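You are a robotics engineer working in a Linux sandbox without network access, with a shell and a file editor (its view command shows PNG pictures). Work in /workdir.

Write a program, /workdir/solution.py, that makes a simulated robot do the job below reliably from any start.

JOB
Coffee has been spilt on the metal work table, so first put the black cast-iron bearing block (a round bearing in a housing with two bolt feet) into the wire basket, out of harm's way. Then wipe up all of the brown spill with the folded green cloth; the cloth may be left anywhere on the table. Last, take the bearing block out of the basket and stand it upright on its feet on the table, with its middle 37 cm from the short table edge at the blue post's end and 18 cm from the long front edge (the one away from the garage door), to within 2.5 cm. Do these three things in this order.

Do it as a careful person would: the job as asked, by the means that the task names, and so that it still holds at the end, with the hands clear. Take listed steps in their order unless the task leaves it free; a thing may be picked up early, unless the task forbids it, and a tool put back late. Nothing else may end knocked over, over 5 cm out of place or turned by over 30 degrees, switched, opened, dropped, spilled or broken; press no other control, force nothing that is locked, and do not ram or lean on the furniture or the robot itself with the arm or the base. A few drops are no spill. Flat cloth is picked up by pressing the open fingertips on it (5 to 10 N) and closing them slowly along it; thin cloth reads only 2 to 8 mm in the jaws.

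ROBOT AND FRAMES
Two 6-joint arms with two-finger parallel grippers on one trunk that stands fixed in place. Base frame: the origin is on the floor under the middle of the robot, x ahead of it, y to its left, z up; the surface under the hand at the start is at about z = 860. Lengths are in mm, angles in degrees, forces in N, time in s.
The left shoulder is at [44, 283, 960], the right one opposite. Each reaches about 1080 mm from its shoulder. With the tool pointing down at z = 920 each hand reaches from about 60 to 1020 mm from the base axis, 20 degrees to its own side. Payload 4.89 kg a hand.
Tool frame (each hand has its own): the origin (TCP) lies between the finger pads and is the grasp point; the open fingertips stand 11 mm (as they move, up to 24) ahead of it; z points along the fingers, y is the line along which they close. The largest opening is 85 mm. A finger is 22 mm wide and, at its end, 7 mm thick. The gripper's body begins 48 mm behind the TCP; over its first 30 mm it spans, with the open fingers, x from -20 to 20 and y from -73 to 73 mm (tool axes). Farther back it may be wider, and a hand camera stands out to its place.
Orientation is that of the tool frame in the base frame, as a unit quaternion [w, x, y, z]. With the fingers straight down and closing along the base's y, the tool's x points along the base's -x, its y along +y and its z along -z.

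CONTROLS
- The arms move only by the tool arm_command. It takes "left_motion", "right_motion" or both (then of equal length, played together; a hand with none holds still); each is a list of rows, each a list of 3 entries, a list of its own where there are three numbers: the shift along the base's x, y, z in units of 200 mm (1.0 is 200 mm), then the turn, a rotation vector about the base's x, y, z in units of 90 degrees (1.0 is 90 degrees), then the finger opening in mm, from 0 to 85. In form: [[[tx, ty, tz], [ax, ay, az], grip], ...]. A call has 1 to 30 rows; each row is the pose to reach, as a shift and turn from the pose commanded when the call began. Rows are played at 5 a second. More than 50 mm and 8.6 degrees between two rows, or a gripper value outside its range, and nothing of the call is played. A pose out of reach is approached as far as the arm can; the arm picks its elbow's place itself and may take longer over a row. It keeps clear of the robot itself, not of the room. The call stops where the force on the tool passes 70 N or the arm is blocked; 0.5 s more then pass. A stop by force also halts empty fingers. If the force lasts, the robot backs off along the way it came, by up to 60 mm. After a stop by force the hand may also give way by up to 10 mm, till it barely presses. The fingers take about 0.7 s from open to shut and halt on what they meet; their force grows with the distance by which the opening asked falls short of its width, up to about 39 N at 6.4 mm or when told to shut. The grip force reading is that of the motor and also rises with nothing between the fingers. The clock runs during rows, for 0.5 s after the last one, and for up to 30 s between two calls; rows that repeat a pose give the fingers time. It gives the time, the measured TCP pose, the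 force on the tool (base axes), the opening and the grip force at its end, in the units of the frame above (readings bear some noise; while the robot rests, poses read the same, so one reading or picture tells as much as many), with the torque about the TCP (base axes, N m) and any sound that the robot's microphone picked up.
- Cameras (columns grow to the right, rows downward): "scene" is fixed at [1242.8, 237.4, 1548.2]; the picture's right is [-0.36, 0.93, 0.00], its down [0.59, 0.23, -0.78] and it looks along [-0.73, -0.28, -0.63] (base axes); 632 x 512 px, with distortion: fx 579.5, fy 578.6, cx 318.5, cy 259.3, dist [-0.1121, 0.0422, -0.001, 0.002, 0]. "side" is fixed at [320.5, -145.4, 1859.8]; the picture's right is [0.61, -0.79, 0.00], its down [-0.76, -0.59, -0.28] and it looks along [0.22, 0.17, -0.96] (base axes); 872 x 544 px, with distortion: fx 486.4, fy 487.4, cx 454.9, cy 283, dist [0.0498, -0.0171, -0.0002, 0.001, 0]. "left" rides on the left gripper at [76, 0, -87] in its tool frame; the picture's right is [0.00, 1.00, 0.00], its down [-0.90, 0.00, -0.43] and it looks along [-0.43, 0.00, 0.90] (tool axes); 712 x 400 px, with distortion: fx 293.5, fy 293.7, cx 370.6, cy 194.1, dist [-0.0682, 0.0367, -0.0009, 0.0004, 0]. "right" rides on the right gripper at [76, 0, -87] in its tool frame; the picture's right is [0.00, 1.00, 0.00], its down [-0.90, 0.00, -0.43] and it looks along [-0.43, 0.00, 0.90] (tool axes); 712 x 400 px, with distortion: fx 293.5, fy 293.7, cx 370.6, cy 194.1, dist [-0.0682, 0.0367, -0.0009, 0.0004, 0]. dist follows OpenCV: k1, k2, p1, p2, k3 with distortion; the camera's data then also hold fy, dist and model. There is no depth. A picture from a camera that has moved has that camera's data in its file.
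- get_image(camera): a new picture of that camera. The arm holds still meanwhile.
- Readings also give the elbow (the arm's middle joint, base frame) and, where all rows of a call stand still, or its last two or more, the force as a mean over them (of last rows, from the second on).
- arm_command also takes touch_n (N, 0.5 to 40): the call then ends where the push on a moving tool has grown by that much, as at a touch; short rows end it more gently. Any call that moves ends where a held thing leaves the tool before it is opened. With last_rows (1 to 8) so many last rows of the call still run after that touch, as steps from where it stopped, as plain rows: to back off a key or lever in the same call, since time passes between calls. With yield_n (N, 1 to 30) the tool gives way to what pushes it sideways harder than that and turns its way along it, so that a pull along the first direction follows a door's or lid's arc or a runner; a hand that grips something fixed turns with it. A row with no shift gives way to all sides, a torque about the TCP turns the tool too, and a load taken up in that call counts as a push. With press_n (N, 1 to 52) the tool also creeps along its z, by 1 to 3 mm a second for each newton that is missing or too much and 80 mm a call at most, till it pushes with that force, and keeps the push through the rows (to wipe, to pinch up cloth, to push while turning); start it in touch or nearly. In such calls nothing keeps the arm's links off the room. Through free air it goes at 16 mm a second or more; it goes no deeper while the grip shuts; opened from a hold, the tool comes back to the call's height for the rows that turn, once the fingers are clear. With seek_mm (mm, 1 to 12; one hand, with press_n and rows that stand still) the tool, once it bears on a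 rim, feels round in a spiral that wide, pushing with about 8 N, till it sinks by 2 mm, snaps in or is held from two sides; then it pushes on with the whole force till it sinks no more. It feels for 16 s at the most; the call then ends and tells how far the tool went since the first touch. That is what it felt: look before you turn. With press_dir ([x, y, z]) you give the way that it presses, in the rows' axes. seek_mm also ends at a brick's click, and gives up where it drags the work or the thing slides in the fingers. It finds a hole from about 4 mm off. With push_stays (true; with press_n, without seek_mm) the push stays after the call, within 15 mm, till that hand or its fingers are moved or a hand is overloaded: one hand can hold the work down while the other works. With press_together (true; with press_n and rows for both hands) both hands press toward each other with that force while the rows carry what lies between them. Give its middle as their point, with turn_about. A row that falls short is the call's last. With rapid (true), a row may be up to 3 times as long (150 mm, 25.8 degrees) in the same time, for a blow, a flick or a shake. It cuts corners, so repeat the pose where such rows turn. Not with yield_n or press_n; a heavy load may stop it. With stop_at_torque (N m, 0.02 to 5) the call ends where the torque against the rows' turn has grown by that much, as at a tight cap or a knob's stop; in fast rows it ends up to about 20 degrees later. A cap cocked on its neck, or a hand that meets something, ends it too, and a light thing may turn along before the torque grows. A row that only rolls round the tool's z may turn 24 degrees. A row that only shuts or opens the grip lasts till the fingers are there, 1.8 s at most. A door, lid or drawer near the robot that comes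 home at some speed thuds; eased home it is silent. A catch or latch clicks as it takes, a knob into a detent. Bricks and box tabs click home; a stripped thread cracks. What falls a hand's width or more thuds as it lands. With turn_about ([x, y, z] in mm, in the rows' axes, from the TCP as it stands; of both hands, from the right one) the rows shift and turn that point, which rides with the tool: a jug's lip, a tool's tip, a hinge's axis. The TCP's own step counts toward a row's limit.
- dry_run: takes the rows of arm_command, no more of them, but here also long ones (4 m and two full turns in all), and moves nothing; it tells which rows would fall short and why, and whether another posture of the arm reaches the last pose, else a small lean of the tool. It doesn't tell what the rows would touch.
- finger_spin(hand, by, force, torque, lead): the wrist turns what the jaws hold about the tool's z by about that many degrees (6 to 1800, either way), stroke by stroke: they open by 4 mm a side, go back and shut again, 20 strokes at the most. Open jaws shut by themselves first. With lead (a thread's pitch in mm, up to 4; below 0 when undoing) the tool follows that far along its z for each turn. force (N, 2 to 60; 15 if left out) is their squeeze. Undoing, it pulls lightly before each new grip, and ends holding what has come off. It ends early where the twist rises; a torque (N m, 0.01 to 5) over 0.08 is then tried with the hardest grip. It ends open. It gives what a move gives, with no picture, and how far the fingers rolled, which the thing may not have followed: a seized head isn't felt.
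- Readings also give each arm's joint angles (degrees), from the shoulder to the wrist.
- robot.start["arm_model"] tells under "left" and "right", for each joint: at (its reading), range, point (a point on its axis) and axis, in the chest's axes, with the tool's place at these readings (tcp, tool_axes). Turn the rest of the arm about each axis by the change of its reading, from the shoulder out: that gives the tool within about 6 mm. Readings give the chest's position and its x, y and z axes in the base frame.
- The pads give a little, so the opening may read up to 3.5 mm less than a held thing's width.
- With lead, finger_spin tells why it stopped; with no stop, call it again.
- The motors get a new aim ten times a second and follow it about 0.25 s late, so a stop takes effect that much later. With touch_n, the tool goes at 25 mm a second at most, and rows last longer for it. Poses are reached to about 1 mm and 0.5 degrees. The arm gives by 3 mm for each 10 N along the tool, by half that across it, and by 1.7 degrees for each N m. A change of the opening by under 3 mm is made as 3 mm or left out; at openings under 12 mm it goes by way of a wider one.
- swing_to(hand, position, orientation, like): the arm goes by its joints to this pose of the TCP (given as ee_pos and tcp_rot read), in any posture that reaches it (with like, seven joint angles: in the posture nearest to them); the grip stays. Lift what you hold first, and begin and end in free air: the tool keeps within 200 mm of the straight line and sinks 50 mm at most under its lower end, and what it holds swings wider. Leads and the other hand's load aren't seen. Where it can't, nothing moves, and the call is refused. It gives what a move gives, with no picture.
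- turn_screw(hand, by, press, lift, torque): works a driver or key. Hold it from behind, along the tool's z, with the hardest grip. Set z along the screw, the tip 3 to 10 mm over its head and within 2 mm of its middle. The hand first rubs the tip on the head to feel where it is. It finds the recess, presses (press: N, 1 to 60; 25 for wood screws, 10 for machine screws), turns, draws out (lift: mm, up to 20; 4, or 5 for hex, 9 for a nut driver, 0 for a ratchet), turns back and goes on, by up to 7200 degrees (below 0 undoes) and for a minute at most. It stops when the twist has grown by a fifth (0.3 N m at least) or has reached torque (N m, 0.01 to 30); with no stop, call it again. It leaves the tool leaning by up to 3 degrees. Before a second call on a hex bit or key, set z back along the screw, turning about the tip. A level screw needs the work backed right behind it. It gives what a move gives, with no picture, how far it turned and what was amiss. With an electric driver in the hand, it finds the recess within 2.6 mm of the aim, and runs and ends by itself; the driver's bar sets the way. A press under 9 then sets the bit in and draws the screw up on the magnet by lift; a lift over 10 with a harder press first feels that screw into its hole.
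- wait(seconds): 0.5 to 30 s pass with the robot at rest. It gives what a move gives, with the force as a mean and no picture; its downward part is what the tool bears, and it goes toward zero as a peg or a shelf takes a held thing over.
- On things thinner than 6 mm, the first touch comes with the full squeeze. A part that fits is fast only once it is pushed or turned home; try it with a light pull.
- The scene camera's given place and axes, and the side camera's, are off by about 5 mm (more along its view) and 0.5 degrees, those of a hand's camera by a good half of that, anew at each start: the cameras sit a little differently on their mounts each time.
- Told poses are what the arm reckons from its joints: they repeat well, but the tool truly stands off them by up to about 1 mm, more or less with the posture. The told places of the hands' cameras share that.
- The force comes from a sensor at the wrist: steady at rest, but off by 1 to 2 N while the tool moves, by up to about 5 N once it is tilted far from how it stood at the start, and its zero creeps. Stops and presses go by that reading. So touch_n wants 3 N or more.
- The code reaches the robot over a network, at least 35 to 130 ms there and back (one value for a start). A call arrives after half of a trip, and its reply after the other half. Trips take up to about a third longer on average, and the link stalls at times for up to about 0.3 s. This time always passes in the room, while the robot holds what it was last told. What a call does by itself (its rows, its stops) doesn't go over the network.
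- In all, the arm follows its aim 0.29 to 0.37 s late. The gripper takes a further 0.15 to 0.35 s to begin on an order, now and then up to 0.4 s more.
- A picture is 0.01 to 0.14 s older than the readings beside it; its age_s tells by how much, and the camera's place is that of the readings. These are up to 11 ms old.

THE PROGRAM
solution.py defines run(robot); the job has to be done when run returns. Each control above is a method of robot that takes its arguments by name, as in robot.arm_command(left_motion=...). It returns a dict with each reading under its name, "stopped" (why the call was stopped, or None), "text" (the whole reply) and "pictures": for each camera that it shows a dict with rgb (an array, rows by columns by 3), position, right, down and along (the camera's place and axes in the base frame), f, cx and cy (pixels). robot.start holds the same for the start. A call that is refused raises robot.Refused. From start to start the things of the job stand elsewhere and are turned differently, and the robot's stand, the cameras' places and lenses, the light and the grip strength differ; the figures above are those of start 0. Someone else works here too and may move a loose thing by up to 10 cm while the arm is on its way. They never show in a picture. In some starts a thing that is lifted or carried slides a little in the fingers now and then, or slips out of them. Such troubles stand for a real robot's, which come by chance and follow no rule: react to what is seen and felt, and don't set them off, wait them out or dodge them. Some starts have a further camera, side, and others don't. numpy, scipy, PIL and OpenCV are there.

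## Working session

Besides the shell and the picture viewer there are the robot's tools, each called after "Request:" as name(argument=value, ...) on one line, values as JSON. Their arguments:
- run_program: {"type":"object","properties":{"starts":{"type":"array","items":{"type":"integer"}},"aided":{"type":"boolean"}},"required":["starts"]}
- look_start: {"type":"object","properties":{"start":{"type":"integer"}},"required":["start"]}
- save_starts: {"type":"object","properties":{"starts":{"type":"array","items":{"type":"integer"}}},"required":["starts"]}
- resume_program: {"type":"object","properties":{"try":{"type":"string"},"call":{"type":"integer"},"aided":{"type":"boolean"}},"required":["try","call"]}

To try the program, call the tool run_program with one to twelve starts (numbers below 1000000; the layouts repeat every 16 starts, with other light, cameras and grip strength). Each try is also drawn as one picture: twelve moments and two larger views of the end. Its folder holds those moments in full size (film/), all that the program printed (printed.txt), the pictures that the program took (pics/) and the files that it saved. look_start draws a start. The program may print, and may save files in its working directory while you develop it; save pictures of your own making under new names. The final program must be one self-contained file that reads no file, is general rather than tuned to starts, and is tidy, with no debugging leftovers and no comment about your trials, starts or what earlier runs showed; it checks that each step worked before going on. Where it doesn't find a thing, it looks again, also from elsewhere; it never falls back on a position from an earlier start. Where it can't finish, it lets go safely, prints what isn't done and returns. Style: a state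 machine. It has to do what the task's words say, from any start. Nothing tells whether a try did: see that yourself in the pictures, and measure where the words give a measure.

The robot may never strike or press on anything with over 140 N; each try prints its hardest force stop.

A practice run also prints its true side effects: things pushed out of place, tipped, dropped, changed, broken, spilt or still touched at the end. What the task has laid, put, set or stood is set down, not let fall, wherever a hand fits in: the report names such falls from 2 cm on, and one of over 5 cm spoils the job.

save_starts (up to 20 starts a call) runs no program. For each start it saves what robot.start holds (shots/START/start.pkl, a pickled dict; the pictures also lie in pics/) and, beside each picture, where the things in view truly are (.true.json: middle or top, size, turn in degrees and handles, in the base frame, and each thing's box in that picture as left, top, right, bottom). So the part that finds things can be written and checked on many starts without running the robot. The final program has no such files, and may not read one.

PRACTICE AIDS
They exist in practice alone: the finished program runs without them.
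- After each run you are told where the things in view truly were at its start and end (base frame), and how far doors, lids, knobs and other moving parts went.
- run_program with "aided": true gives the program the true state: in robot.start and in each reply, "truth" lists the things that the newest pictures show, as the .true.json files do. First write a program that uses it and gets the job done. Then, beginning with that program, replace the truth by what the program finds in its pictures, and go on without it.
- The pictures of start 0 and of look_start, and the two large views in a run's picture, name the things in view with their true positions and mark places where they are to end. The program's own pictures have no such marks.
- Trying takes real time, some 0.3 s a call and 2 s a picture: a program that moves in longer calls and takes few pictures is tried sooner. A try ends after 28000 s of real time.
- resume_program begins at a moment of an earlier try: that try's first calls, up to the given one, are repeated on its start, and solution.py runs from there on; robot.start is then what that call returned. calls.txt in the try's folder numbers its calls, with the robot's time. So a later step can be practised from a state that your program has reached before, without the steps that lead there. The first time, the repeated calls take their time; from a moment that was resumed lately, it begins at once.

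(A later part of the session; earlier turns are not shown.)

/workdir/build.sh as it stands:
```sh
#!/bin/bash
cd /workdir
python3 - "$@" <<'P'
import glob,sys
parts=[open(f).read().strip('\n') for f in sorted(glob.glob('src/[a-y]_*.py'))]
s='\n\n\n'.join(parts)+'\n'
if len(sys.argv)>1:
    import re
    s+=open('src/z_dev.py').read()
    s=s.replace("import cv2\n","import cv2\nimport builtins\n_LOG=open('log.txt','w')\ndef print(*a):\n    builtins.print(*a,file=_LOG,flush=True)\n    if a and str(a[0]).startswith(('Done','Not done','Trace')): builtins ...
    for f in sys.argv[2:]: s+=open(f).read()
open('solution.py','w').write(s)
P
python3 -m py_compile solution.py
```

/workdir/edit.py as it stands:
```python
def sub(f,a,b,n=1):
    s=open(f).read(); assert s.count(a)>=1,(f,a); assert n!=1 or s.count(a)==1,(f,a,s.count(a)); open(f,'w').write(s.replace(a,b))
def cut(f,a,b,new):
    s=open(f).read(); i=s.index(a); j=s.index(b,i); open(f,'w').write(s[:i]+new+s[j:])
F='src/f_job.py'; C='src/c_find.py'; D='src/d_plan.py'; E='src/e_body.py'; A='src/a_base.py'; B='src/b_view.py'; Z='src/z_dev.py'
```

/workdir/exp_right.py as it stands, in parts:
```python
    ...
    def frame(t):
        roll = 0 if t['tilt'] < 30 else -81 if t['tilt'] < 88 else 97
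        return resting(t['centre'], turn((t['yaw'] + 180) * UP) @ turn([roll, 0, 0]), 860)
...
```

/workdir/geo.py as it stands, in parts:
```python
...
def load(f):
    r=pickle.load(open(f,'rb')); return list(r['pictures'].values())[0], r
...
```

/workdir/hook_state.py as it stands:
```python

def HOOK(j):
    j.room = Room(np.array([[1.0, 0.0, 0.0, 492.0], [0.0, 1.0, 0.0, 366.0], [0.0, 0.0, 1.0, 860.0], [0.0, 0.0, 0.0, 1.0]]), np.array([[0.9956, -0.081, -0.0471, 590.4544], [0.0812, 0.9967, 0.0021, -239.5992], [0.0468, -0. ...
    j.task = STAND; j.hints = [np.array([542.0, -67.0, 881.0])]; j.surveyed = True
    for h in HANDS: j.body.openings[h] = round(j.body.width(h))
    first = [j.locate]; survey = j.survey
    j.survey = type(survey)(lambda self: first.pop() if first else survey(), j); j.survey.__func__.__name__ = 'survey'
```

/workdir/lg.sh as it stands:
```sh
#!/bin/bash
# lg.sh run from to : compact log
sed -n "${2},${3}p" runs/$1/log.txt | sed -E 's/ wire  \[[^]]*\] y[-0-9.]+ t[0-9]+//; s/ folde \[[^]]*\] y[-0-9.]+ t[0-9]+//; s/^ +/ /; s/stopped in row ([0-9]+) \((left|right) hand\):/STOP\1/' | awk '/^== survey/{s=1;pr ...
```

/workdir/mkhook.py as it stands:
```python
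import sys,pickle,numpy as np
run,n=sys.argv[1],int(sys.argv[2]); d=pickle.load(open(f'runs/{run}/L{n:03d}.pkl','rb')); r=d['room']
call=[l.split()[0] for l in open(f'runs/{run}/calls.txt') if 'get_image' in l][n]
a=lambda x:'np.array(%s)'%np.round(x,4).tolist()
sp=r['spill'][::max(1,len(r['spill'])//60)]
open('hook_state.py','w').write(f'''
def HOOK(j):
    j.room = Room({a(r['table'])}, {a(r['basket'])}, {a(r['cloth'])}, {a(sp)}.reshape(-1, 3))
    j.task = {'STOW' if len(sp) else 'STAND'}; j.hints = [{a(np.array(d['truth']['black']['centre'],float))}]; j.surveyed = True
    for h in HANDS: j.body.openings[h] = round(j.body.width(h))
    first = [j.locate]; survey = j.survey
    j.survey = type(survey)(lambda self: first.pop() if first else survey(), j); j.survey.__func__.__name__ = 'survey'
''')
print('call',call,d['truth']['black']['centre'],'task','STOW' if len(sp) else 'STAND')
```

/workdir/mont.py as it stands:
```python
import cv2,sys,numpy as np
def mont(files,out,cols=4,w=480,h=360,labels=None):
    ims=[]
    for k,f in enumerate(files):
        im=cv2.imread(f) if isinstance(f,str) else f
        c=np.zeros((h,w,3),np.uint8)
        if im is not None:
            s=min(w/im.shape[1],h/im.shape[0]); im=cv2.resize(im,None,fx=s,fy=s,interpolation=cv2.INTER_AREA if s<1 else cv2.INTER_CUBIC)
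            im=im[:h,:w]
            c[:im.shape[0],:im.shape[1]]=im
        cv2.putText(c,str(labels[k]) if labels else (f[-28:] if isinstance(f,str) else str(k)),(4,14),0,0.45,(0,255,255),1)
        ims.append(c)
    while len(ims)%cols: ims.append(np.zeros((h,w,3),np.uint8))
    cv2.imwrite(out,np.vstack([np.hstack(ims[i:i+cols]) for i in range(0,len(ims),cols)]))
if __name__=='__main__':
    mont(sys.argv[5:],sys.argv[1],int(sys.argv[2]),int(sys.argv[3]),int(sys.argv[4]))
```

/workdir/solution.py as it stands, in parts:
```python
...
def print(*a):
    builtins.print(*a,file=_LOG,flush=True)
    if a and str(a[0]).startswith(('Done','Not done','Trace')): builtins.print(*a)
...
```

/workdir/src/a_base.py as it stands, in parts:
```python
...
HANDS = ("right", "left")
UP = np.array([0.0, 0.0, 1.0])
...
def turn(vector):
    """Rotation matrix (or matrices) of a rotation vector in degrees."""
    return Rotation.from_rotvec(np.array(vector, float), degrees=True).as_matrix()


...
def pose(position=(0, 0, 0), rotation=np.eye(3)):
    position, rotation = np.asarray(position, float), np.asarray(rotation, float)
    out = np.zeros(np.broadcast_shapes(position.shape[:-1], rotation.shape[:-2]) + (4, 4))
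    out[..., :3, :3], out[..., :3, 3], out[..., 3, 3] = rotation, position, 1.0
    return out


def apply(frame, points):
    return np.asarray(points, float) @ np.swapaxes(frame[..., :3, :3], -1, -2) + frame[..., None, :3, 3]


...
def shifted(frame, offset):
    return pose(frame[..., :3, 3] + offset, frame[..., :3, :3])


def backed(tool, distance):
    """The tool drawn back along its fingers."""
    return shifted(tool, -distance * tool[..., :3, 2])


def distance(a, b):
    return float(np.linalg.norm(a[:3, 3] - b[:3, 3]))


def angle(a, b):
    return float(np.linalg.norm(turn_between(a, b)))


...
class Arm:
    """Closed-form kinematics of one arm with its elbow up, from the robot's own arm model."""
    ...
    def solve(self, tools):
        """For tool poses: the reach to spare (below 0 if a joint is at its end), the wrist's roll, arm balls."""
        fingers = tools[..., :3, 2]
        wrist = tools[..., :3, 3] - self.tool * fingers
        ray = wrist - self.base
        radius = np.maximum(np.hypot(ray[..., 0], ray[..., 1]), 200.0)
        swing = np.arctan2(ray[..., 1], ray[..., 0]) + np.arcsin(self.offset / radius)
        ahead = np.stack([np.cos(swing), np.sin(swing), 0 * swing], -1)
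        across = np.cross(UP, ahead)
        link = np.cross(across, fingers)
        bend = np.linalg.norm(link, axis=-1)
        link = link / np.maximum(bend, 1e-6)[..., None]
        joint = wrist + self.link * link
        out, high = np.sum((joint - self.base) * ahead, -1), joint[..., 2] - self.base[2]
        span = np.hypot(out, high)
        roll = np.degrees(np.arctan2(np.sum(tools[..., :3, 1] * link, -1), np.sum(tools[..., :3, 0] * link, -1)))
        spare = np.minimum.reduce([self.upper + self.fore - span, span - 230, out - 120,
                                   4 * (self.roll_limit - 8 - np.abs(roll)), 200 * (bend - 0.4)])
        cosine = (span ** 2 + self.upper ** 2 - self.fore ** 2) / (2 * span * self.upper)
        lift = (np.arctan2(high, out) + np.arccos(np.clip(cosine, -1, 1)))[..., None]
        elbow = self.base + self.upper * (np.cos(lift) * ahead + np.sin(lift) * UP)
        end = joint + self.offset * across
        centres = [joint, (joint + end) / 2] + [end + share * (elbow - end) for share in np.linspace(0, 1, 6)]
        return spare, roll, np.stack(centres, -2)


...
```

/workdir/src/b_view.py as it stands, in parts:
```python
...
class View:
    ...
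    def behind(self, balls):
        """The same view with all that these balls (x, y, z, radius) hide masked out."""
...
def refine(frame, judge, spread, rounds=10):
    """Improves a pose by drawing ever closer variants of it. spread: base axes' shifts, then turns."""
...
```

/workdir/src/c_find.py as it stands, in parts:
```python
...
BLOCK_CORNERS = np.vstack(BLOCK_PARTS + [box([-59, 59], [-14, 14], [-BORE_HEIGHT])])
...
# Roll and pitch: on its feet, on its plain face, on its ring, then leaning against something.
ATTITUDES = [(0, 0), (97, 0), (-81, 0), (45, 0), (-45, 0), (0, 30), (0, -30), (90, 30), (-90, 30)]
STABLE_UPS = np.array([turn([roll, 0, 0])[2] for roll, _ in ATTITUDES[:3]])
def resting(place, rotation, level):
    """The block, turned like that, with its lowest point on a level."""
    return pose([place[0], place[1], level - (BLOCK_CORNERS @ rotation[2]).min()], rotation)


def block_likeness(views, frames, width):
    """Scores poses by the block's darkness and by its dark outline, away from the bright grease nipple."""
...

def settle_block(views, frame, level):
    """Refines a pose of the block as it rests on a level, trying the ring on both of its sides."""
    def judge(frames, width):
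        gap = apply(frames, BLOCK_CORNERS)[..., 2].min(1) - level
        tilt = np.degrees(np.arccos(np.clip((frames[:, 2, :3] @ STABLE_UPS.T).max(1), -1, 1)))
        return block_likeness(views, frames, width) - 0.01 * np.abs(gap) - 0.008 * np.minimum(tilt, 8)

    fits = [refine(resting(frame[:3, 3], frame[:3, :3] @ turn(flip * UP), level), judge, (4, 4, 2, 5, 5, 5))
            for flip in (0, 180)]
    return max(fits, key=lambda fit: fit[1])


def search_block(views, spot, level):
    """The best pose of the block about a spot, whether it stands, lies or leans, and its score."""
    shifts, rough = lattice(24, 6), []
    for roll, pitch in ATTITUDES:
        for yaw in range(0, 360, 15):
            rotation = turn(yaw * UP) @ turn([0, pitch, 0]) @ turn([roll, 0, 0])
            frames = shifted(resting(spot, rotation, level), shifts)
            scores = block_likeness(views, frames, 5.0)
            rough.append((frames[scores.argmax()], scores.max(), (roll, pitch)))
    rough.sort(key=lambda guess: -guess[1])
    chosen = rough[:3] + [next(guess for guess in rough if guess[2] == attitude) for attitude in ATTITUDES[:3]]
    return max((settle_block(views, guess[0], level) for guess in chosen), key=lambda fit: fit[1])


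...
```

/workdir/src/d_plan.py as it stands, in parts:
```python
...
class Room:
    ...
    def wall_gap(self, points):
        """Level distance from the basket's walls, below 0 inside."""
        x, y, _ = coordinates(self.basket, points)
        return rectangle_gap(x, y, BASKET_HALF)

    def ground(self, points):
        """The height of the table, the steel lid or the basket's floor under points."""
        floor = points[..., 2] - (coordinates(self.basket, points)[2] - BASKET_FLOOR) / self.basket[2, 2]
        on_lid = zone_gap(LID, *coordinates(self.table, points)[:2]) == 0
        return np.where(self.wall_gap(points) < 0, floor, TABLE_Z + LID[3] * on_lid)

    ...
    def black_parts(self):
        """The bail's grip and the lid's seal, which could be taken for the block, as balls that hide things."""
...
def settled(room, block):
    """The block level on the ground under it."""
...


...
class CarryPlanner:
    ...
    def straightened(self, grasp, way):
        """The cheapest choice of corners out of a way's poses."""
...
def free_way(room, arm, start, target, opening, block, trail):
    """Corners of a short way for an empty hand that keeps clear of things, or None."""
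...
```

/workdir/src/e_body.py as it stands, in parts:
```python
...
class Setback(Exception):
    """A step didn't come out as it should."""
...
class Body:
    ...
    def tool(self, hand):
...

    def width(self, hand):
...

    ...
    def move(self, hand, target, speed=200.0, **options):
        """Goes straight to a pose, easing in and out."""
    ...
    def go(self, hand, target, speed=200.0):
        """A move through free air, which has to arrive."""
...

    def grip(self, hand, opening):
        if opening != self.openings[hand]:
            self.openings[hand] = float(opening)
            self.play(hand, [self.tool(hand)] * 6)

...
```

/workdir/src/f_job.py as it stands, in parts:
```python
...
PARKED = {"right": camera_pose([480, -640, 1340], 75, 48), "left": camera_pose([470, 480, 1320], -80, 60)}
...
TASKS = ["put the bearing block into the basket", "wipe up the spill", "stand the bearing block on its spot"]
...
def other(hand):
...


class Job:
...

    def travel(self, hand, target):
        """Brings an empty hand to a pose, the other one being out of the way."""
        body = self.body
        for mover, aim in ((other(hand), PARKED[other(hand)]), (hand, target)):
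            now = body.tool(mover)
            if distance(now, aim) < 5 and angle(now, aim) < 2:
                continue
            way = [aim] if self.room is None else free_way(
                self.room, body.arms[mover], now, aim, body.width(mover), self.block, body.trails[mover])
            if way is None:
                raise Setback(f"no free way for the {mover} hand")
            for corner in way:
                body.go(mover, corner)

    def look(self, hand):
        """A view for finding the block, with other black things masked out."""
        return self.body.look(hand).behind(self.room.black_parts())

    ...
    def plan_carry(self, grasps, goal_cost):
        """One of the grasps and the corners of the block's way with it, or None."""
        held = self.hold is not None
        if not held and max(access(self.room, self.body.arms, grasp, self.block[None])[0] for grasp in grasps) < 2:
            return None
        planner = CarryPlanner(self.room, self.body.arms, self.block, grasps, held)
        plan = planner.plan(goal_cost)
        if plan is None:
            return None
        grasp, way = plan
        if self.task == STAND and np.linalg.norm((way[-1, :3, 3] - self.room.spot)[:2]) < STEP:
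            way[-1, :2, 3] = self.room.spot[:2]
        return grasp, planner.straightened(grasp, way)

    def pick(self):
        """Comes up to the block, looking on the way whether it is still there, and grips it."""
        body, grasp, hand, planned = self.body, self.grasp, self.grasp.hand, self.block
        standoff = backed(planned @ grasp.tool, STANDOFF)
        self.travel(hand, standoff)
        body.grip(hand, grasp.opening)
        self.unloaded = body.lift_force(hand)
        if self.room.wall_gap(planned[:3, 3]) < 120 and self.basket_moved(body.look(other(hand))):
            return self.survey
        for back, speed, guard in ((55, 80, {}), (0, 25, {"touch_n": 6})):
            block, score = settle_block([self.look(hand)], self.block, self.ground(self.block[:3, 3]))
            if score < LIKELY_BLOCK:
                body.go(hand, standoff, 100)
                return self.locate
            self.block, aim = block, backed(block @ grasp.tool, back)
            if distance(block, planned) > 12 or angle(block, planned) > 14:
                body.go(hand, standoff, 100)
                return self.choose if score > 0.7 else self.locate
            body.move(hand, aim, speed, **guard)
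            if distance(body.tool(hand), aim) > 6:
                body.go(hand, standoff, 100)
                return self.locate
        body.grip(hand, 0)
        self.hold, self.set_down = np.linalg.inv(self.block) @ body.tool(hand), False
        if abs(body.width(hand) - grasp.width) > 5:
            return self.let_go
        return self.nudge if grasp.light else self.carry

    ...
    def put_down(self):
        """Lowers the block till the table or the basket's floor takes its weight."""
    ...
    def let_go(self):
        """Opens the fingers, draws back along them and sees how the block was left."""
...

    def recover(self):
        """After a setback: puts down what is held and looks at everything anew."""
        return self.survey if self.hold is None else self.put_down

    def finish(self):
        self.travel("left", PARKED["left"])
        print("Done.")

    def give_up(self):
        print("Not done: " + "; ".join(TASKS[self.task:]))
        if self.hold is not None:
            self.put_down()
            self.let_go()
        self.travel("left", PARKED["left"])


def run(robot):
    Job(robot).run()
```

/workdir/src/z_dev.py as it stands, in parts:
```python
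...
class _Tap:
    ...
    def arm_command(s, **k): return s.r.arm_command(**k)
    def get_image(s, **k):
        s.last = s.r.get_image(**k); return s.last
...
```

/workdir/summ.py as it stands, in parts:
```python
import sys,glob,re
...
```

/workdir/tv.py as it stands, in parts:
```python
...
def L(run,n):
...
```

View /workdir/v/a.png

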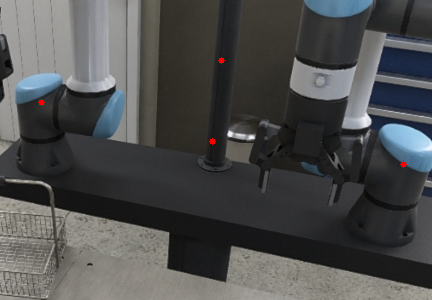

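```bash
cd /workdir && cat > t5.py <<'E'
exec(open('tv.py').read())
import glob,os
out={}
for f in sorted(glob.glob('runs/01[36]*/L*.pkl')+glob.glob('runs/027*/L*.pkl')):
    d=pickle.load(open(f,'rb'))
    if d['state']!='pick' or 'black' not in d['truth'] or d['block'] is None: continue
    t=d['truth']['black']; far=np.linalg.norm(d['tool'][:3,3]-t['centre'])
    if far>170 or not (t['tilt']<5 or 77<t['tilt']<100): continue
    run=f.split('/')[1]; key=(run,tuple(np.round(t['centre'],-1)),far>100)
    if key in out: continue
    v=L(run,int(f[-7:-4])); room=v.room; v=v.behind(room.black_parts()); c=np.array(t['centre'],float); lv=float(room.ground(c))
    def judge(frames,width):
        gap = apply(frames, BLOCK_CORNERS)[..., 2].min(1) - lv
        tilt = np.degrees(np.arccos(np.clip((frames[:, 2, :3] @ STABLE_UPS.T).max(1), -1, 1)))
        return block_likeness([v], frames, width) - 0.01 * np.abs(gap) - 0.008 * np.minimum(tilt, 8)
    roll=0 if t['tilt']<5 else -81 if t['tilt']<88 else 97
    B=resting(c,turn((t['yaw']+180)*UP)@turn([roll,0,0]),lv)
    s=[refine(resting(c,B[:3,:3]@turn(fl*UP),lv),judge,(4,4,2,5,5,5))[1] for fl in (0,180)]
    out[key]=(roll,room.wall_gap(c)<0,far>100,s[0]-s[1])
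for k in sorted(set(x[:3] for x in out.values())):
    a=np.sort([x[3] for x in out.values() if x[:3]==k]); print(k,len(a),np.percentile(a,[0,10,25,50,90]).round(2))
E
python3 t5.py
```

```text
(-81, np.False_, np.False_) 18 [0.02 0.03 0.05 0.07 0.08]
(-81, np.False_, np.True_) 20 [0.   0.03 0.04 0.06 0.08]
(-81, np.True_, np.False_) 2 [0.04 0.04 0.05 0.06 0.08]
(-81, np.True_, np.True_) 6 [-0.02 -0.02 -0.01  0.02  0.06]
(0, np.False_, np.False_) 37 [-0.01  0.07  0.09  0.11  0.14]
(0, np.False_, np.True_) 36 [-0.05  0.06  0.08  0.11  0.15]
(0, np.True_, np.False_) 16 [0.05 0.1  0.11 0.12 0.18]
(0, np.True_, np.True_) 16 [0.09 0.12 0.12 0.13 0.18]
```

```bash
cd /workdir && python3 - <<'P'
exec(open('edit.py').read())
sub(C,'''def settle_block(views, frame, level):
    """Refines a pose of the block as it rests on a level, trying the ring on both of its sides."""''','''def settle_block(views, frame, level, trust=0.04):
    """Refines a pose of the block as it rests on a level. The ring changes sides if that gains more than the trust."""''')
sub(C,'''    fits = [refine(resting(frame[:3, 3], frame[:3, :3] @ turn(flip * UP), level), judge, (4, 4, 2, 5, 5, 5))
            for flip in (0, 180)]
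    return max(fits, key=lambda fit: fit[1])
''','''    same, flipped = [refine(resting(frame[:3, 3], frame[:3, :3] @ turn(flip * UP), level), judge, (4, 4, 2, 5, 5, 5))
                     for flip in (0, 180)]
    return flipped if flipped[1] > same[1] + trust else same
''')
sub(C,"settle_block(views, guess[0], level) for","settle_block(views, guess[0], level, 0) for")
sub(C,"(0, 30), (0, -30), (90, 30), (-90, 30)]","(0, 25), (0, -25), (0, 50), (0, -50),\n             (90, 30), (-90, 30), (90, -30), (-90, -30)]")
sub(A,'''        spare = np.minimum.reduce([self.upper + self.fore - span, span - 230, out - 120,
''','''        from_other_arm = np.linalg.norm((wrist - self.base * (1, -1, 1))[..., :2], axis=-1)
        spare = np.minimum.reduce([self.upper + self.fore - span, span - 230, out - 120, from_other_arm - 275,
''')
sub(F,"return self.choose if score > 0.7 else self.locate\n            body.move","return self.choose if score > 0.7 or distance(block, planned) < 12 else self.locate\n            body.move")
sub(F,'''        return grasp, planner.straightened(grasp, way)
''','''        way = planner.straightened(grasp, way)
        if not held and angle(self.block, settled(self.room, self.block)) > 15:
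            way.insert(0, shifted(self.block, (way[0][2, 3] + 10 - self.block[2, 3]) * UP))
        return grasp, way
''')
cut(F,'    def travel(self','    def look(self, hand)','''    def bring(self, hand, target):
        """Brings an empty hand to a pose, around what is on the table."""
        body, now = self.body, self.body.tool(hand)
        if distance(now, target) < 5 and angle(now, target) < 2:
            return
        way = [target] if self.room is None else free_way(
            self.room, body.arms[hand], now, target, body.width(hand), self.block, body.trails[hand])
        if way is None:
            raise Setback(f"no free way for the {hand} hand")
        for corner in way:
            body.go(hand, corner)

    def travel(self, hand, target):
        """Parks the other hand, then brings this one to a pose."""
        self.bring(other(hand), PARKED[other(hand)])
        self.bring(hand, target)

    def withdraw(self):
        """Parks both hands, the lower one first, by the joints if there is no straight way."""
        for hand in sorted(HANDS, key=lambda hand: self.body.tool(hand)[2, 3]):
            try:
                self.bring(hand, PARKED[hand])
            except Setback:
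                self.body.swing(hand, PARKED[hand])

''')
sub(E,'''    def grip(self''','''    def swing(self, hand, target):
        """Draws back, rises above the basket and goes to a pose by the joints."""
        self.move(hand, backed(self.tool(hand), 80), 80)
        self.move(hand, shifted(self.tool(hand), max(0, 1250 - self.tool(hand)[2, 3]) * UP), 80)
        x, y, z, w = Rotation.from_matrix(target[:3, :3]).as_quat().tolist()
        self.reading = self.robot.swing_to(hand=hand, position=target[:3, 3].tolist(), orientation=[w, x, y, z],
                                           like=list(self.robot.start[hand + "_joint angles"]))

    def grip(self''')
cut(F,'    def recover(self)','def run(robot)','''    def recover(self):
        """After a setback: puts down what is held, or else takes the hands away and looks at everything anew."""
        if self.hold is not None:
            return self.put_down
        self.withdraw()
        return self.survey

    def finish(self):
        self.withdraw()
        print("Done.")

    def give_up(self):
        print("Not done: " + "; ".join(TASKS[self.task:]))
        if self.hold is not None:
            self.put_down()
            self.let_go()
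        self.withdraw()


''')
sub(Z,"    def get_image(s","    def swing_to(s, **k):\n        r = s.r.swing_to(**k); print('   SWING', r['stopped'], r[k['hand'] + '_ee_pos'], r[k['hand'] + '_joint angles']); return r\n    def get_image(s")
P
python3 -c "
import pickle; s=pickle.load(open('shots/0/start.pkl','rb')); print([k for k in s if 'joint' in k])"
python3 mkhook.py 027_start64 41; tail -n 22 runs/027_start64/calls.txt | head -12 | tr '\n' ';'; sed -i 's/first = \[j.locate\]/first = [j.recover]/' hook_state.py; ./build.sh dev hook_state.py
```

```text
['left_joint angles', 'right_joint angles']
call 111 [554.0, -277.0, 895.0] task STOW
114 265.0 s arm_command;115 265.9 s arm_command;116 267.0 s arm_command;117 268.0 s arm_command;118 269.1 s arm_command;119 270.0 s arm_command;120 271.1 s arm_command;121 272.1 s arm_command;122 273.1 s arm_command;123 274.1 s arm_command;124 275.2 s arm_command;125 276.1 s arm_command;
```

Request:
resume_program(try="027_start64", call=115, aided=true)

```text
start 64: the program ran to its end; ended at 795 s after 205 calls; force stops 0; side effects: none; picture: runs/028_start64/film.png
truly, at the start (base frame, mm): black pillow block bearing middle [873.0, 13.0, 893.0], turned -90.0 degrees; wire parts basket top [549.0, -279.0, 874.0], turned -167.0 degrees; folded cleaning cloth middle [631.0, 254.0, 870.0], turned 94.0 degrees; table front strip top [575.0, -420.0, 860.0], turned -90.0 degrees; wire parts basket middle [549.0, -279.0, 960.0], turned -167.0 degrees; split coupling cover middle [860.0, 276.0, 892.0], turned -90.0 degrees; dark v-belt sheave middle [855.0, 152.0, 872.0], turned -90.0 degrees; bearing inner ring middle [871.0, 13.0, 892.0], turned to 0.0 degrees (shut 0.0, open 360.0); polished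 stepped shaft middle [922.0, 126.0, 873.0], turned -90.0 degrees
truly, at the end (base frame, mm): black pillow block bearing middle [620.0, -8.0, 893.0], turned 88.0 degrees; wire parts basket top [553.0, -277.0, 874.0], turned -167.0 degrees; folded cleaning cloth middle [561.0, 258.0, 870.0], turned 94.0 degrees; table front strip top [575.0, -420.0, 860.0], turned -90.0 degrees
truly, parts that move: bearing inner ring turns from 0 (shut) to 360 (open) degrees: 0 at the start, -19.8 to 0.3 on the way, -19.4 at the end; long puller jaw turns from -4 (shut) to 45 (open) degrees: -0 at the start, -0 to -0 on the way, -0 at the end; short puller jaw turns from -4 (shut) to 45 (open) degrees: -0 at the start, -0 to -0 on the way, -0 at the end; puller forcing screw turns from 0 (shut) to 6912 (open) degrees: 1440 at the start, 1440 to 1440 on the way, 1440 at the end; grease gun nozzle slides from 0 (shut) to 14 (open) mm: -0 at the start, -0 to -0 on the way, -0 at the end
Done.
```

```bash
cd /workdir
python3 summ.py 028 | cut -c1-400; grep -n -B4 -A2 "SWING" runs/028_start64/log.txt | sed -E 's/ +/ /g' | cut -c1-160 | head -20; n=$(grep -n "^== nudge" runs/028_start64/log.txt | tail -1 | cut -d: -f1); ./lg.sh 028_start64 $((n-14)) $((n+12)) | cut -c1-140
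```

```text
028_start64 |!SLcpNgSLcp>dgc|Wi|Lcp>gSLcpNgSLcpNgSLcp>dgc|F min settle 0.47 held 0.40 bask -
 search_block [ 682 -198  892] yaw -92 tilt 0 roll 0 0.93
== choose (task 2)
 way right LIGHT (681,-198,892|0) (681,-190,892|0) (681,-182,892|0) (681,-174,892|0) (681,-166,892|0) (681,-158,892|0) (681,-150,892|0) (673
== pick (task 2)
 t696.9 r n16 [ 682 -199 1043] yaw -2 err 0.8 w 85.0 f [0.8, 0.2, -0.6]   
 t699.2 r n6 [ 682 -199 1043] yaw -2 err 0.0 w 80.0 f [0.8, 0.3, -0.9]   
 look 56 left black [681, -198, 893] y88.0 t0
 look 57 right black [681, -198, 893] y88.0 t0
 settle_block [ 681 -197  893] yaw -92 tilt 1 roll 0 0.92
 t701.8 r n7 [ 681 -196  969] yaw -3 err 0.5 w 80.0 f [0.6, 0.2, -0.4]   
 look 58 right black [681, -198, 893] y88.0 t0
 settle_block [ 682 -197  892] yaw -92 tilt 0 roll -0 0.92
 t705.1 r n12 [ 682 -197  913] yaw -3 err 0.3 w 80.0 f [0.5, 0.4, -0.4] {'touch_n': 6}  
 t707.5 r n6 [ 681 -197  914] yaw -3 err 0.6 w 60.2 f [1.7, -0.9, 0.0]   
== nudge (task 2)
 t713.9 r n28 [ 650 -102  914] yaw -18 err 1.7 w 60.2 f [1.4, -1.0, -3.0] {'touch_n': 25}  
== let_go (task 2)
 t716.4 r n6 [ 650 -102  915] yaw -18 err 1.2 w 80.6 f [0.6, 0.3, -0.5]   
 t719.0 r n9 [ 649 -102 1045] yaw -18 err 0.8 w 80.6 f [0.4, 0.4, -0.7]   
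 look 59 right black [649, -102, 893] y73.0 t0
 settle_block [ 650 -101  892] yaw -107 tilt 0 roll 0 0.88
== survey (task 2)
```

```bash
cd /workdir && ls && wc -l src/*.py && cat build.sh && cat edit.py
```

```text
__pycache__
build.sh
cal.py
cases.py
cover.py
dev_collect.py
devlib.py
dump.py
edit.py
ev.py
exp_right.py
exp_wipe.py
geo.py
hook_drop.py
hook_state.py
lg.sh
mkhook.py
mont.py
o1.txt
o2.txt
pics
runs
shots
solution.py
src
start0
summ.py
t1.py
t2.py
t3.py
t4.py
t5.py
tp.py
tv.py
v
viewrun.py
wp.py
x1.py
x2.py
x3.py
x4.py
  177 src/a_base.py
  165 src/b_view.py
  206 src/c_find.py
  477 src/d_plan.py
   95 src/e_body.py
  419 src/f_job.py
   60 src/z_dev.py
 1599 total
#!/bin/bash
cd /workdir
python3 - "$@" <<'P'
import glob,sys
parts=[open(f).read().strip('\n') for f in sorted(glob.glob('src/[a-y]_*.py'))]
s='\n\n\n'.join(parts)+'\n'
if len(sys.argv)>1:
    import re
    s+=open('src/z_dev.py').read()
    s=s.replace("import cv2\n","import cv2\nimport builtins\n_LOG=open('log.txt','w')\ndef print(*a):\n    builtins.print(*a,file=_LOG,flush=True)\n    if a and str(a[0]).startswith(('Done','Not done','Trace')): builtins.print(*a)\n",1)
    for f in sys.argv[2:]: s+=open(f).read()
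open('solution.py','w').write(s)
P
python3 -m py_compile solution.py
def sub(f,a,b,n=1):
    s=open(f).read(); assert s.count(a)>=1,(f,a); assert n!=1 or s.count(a)==1,(f,a,s.count(a)); open(f,'w').write(s.replace(a,b))
def cut(f,a,b,new):
    s=open(f).read(); i=s.index(a); j=s.index(b,i); open(f,'w').write(s[:i]+new+s[j:])
F='src/f_job.py'; C='src/c_find.py'; D='src/d_plan.py'; E='src/e_body.py'; A='src/a_base.py'; B='src/b_view.py'; Z='src/z_dev.py'
```

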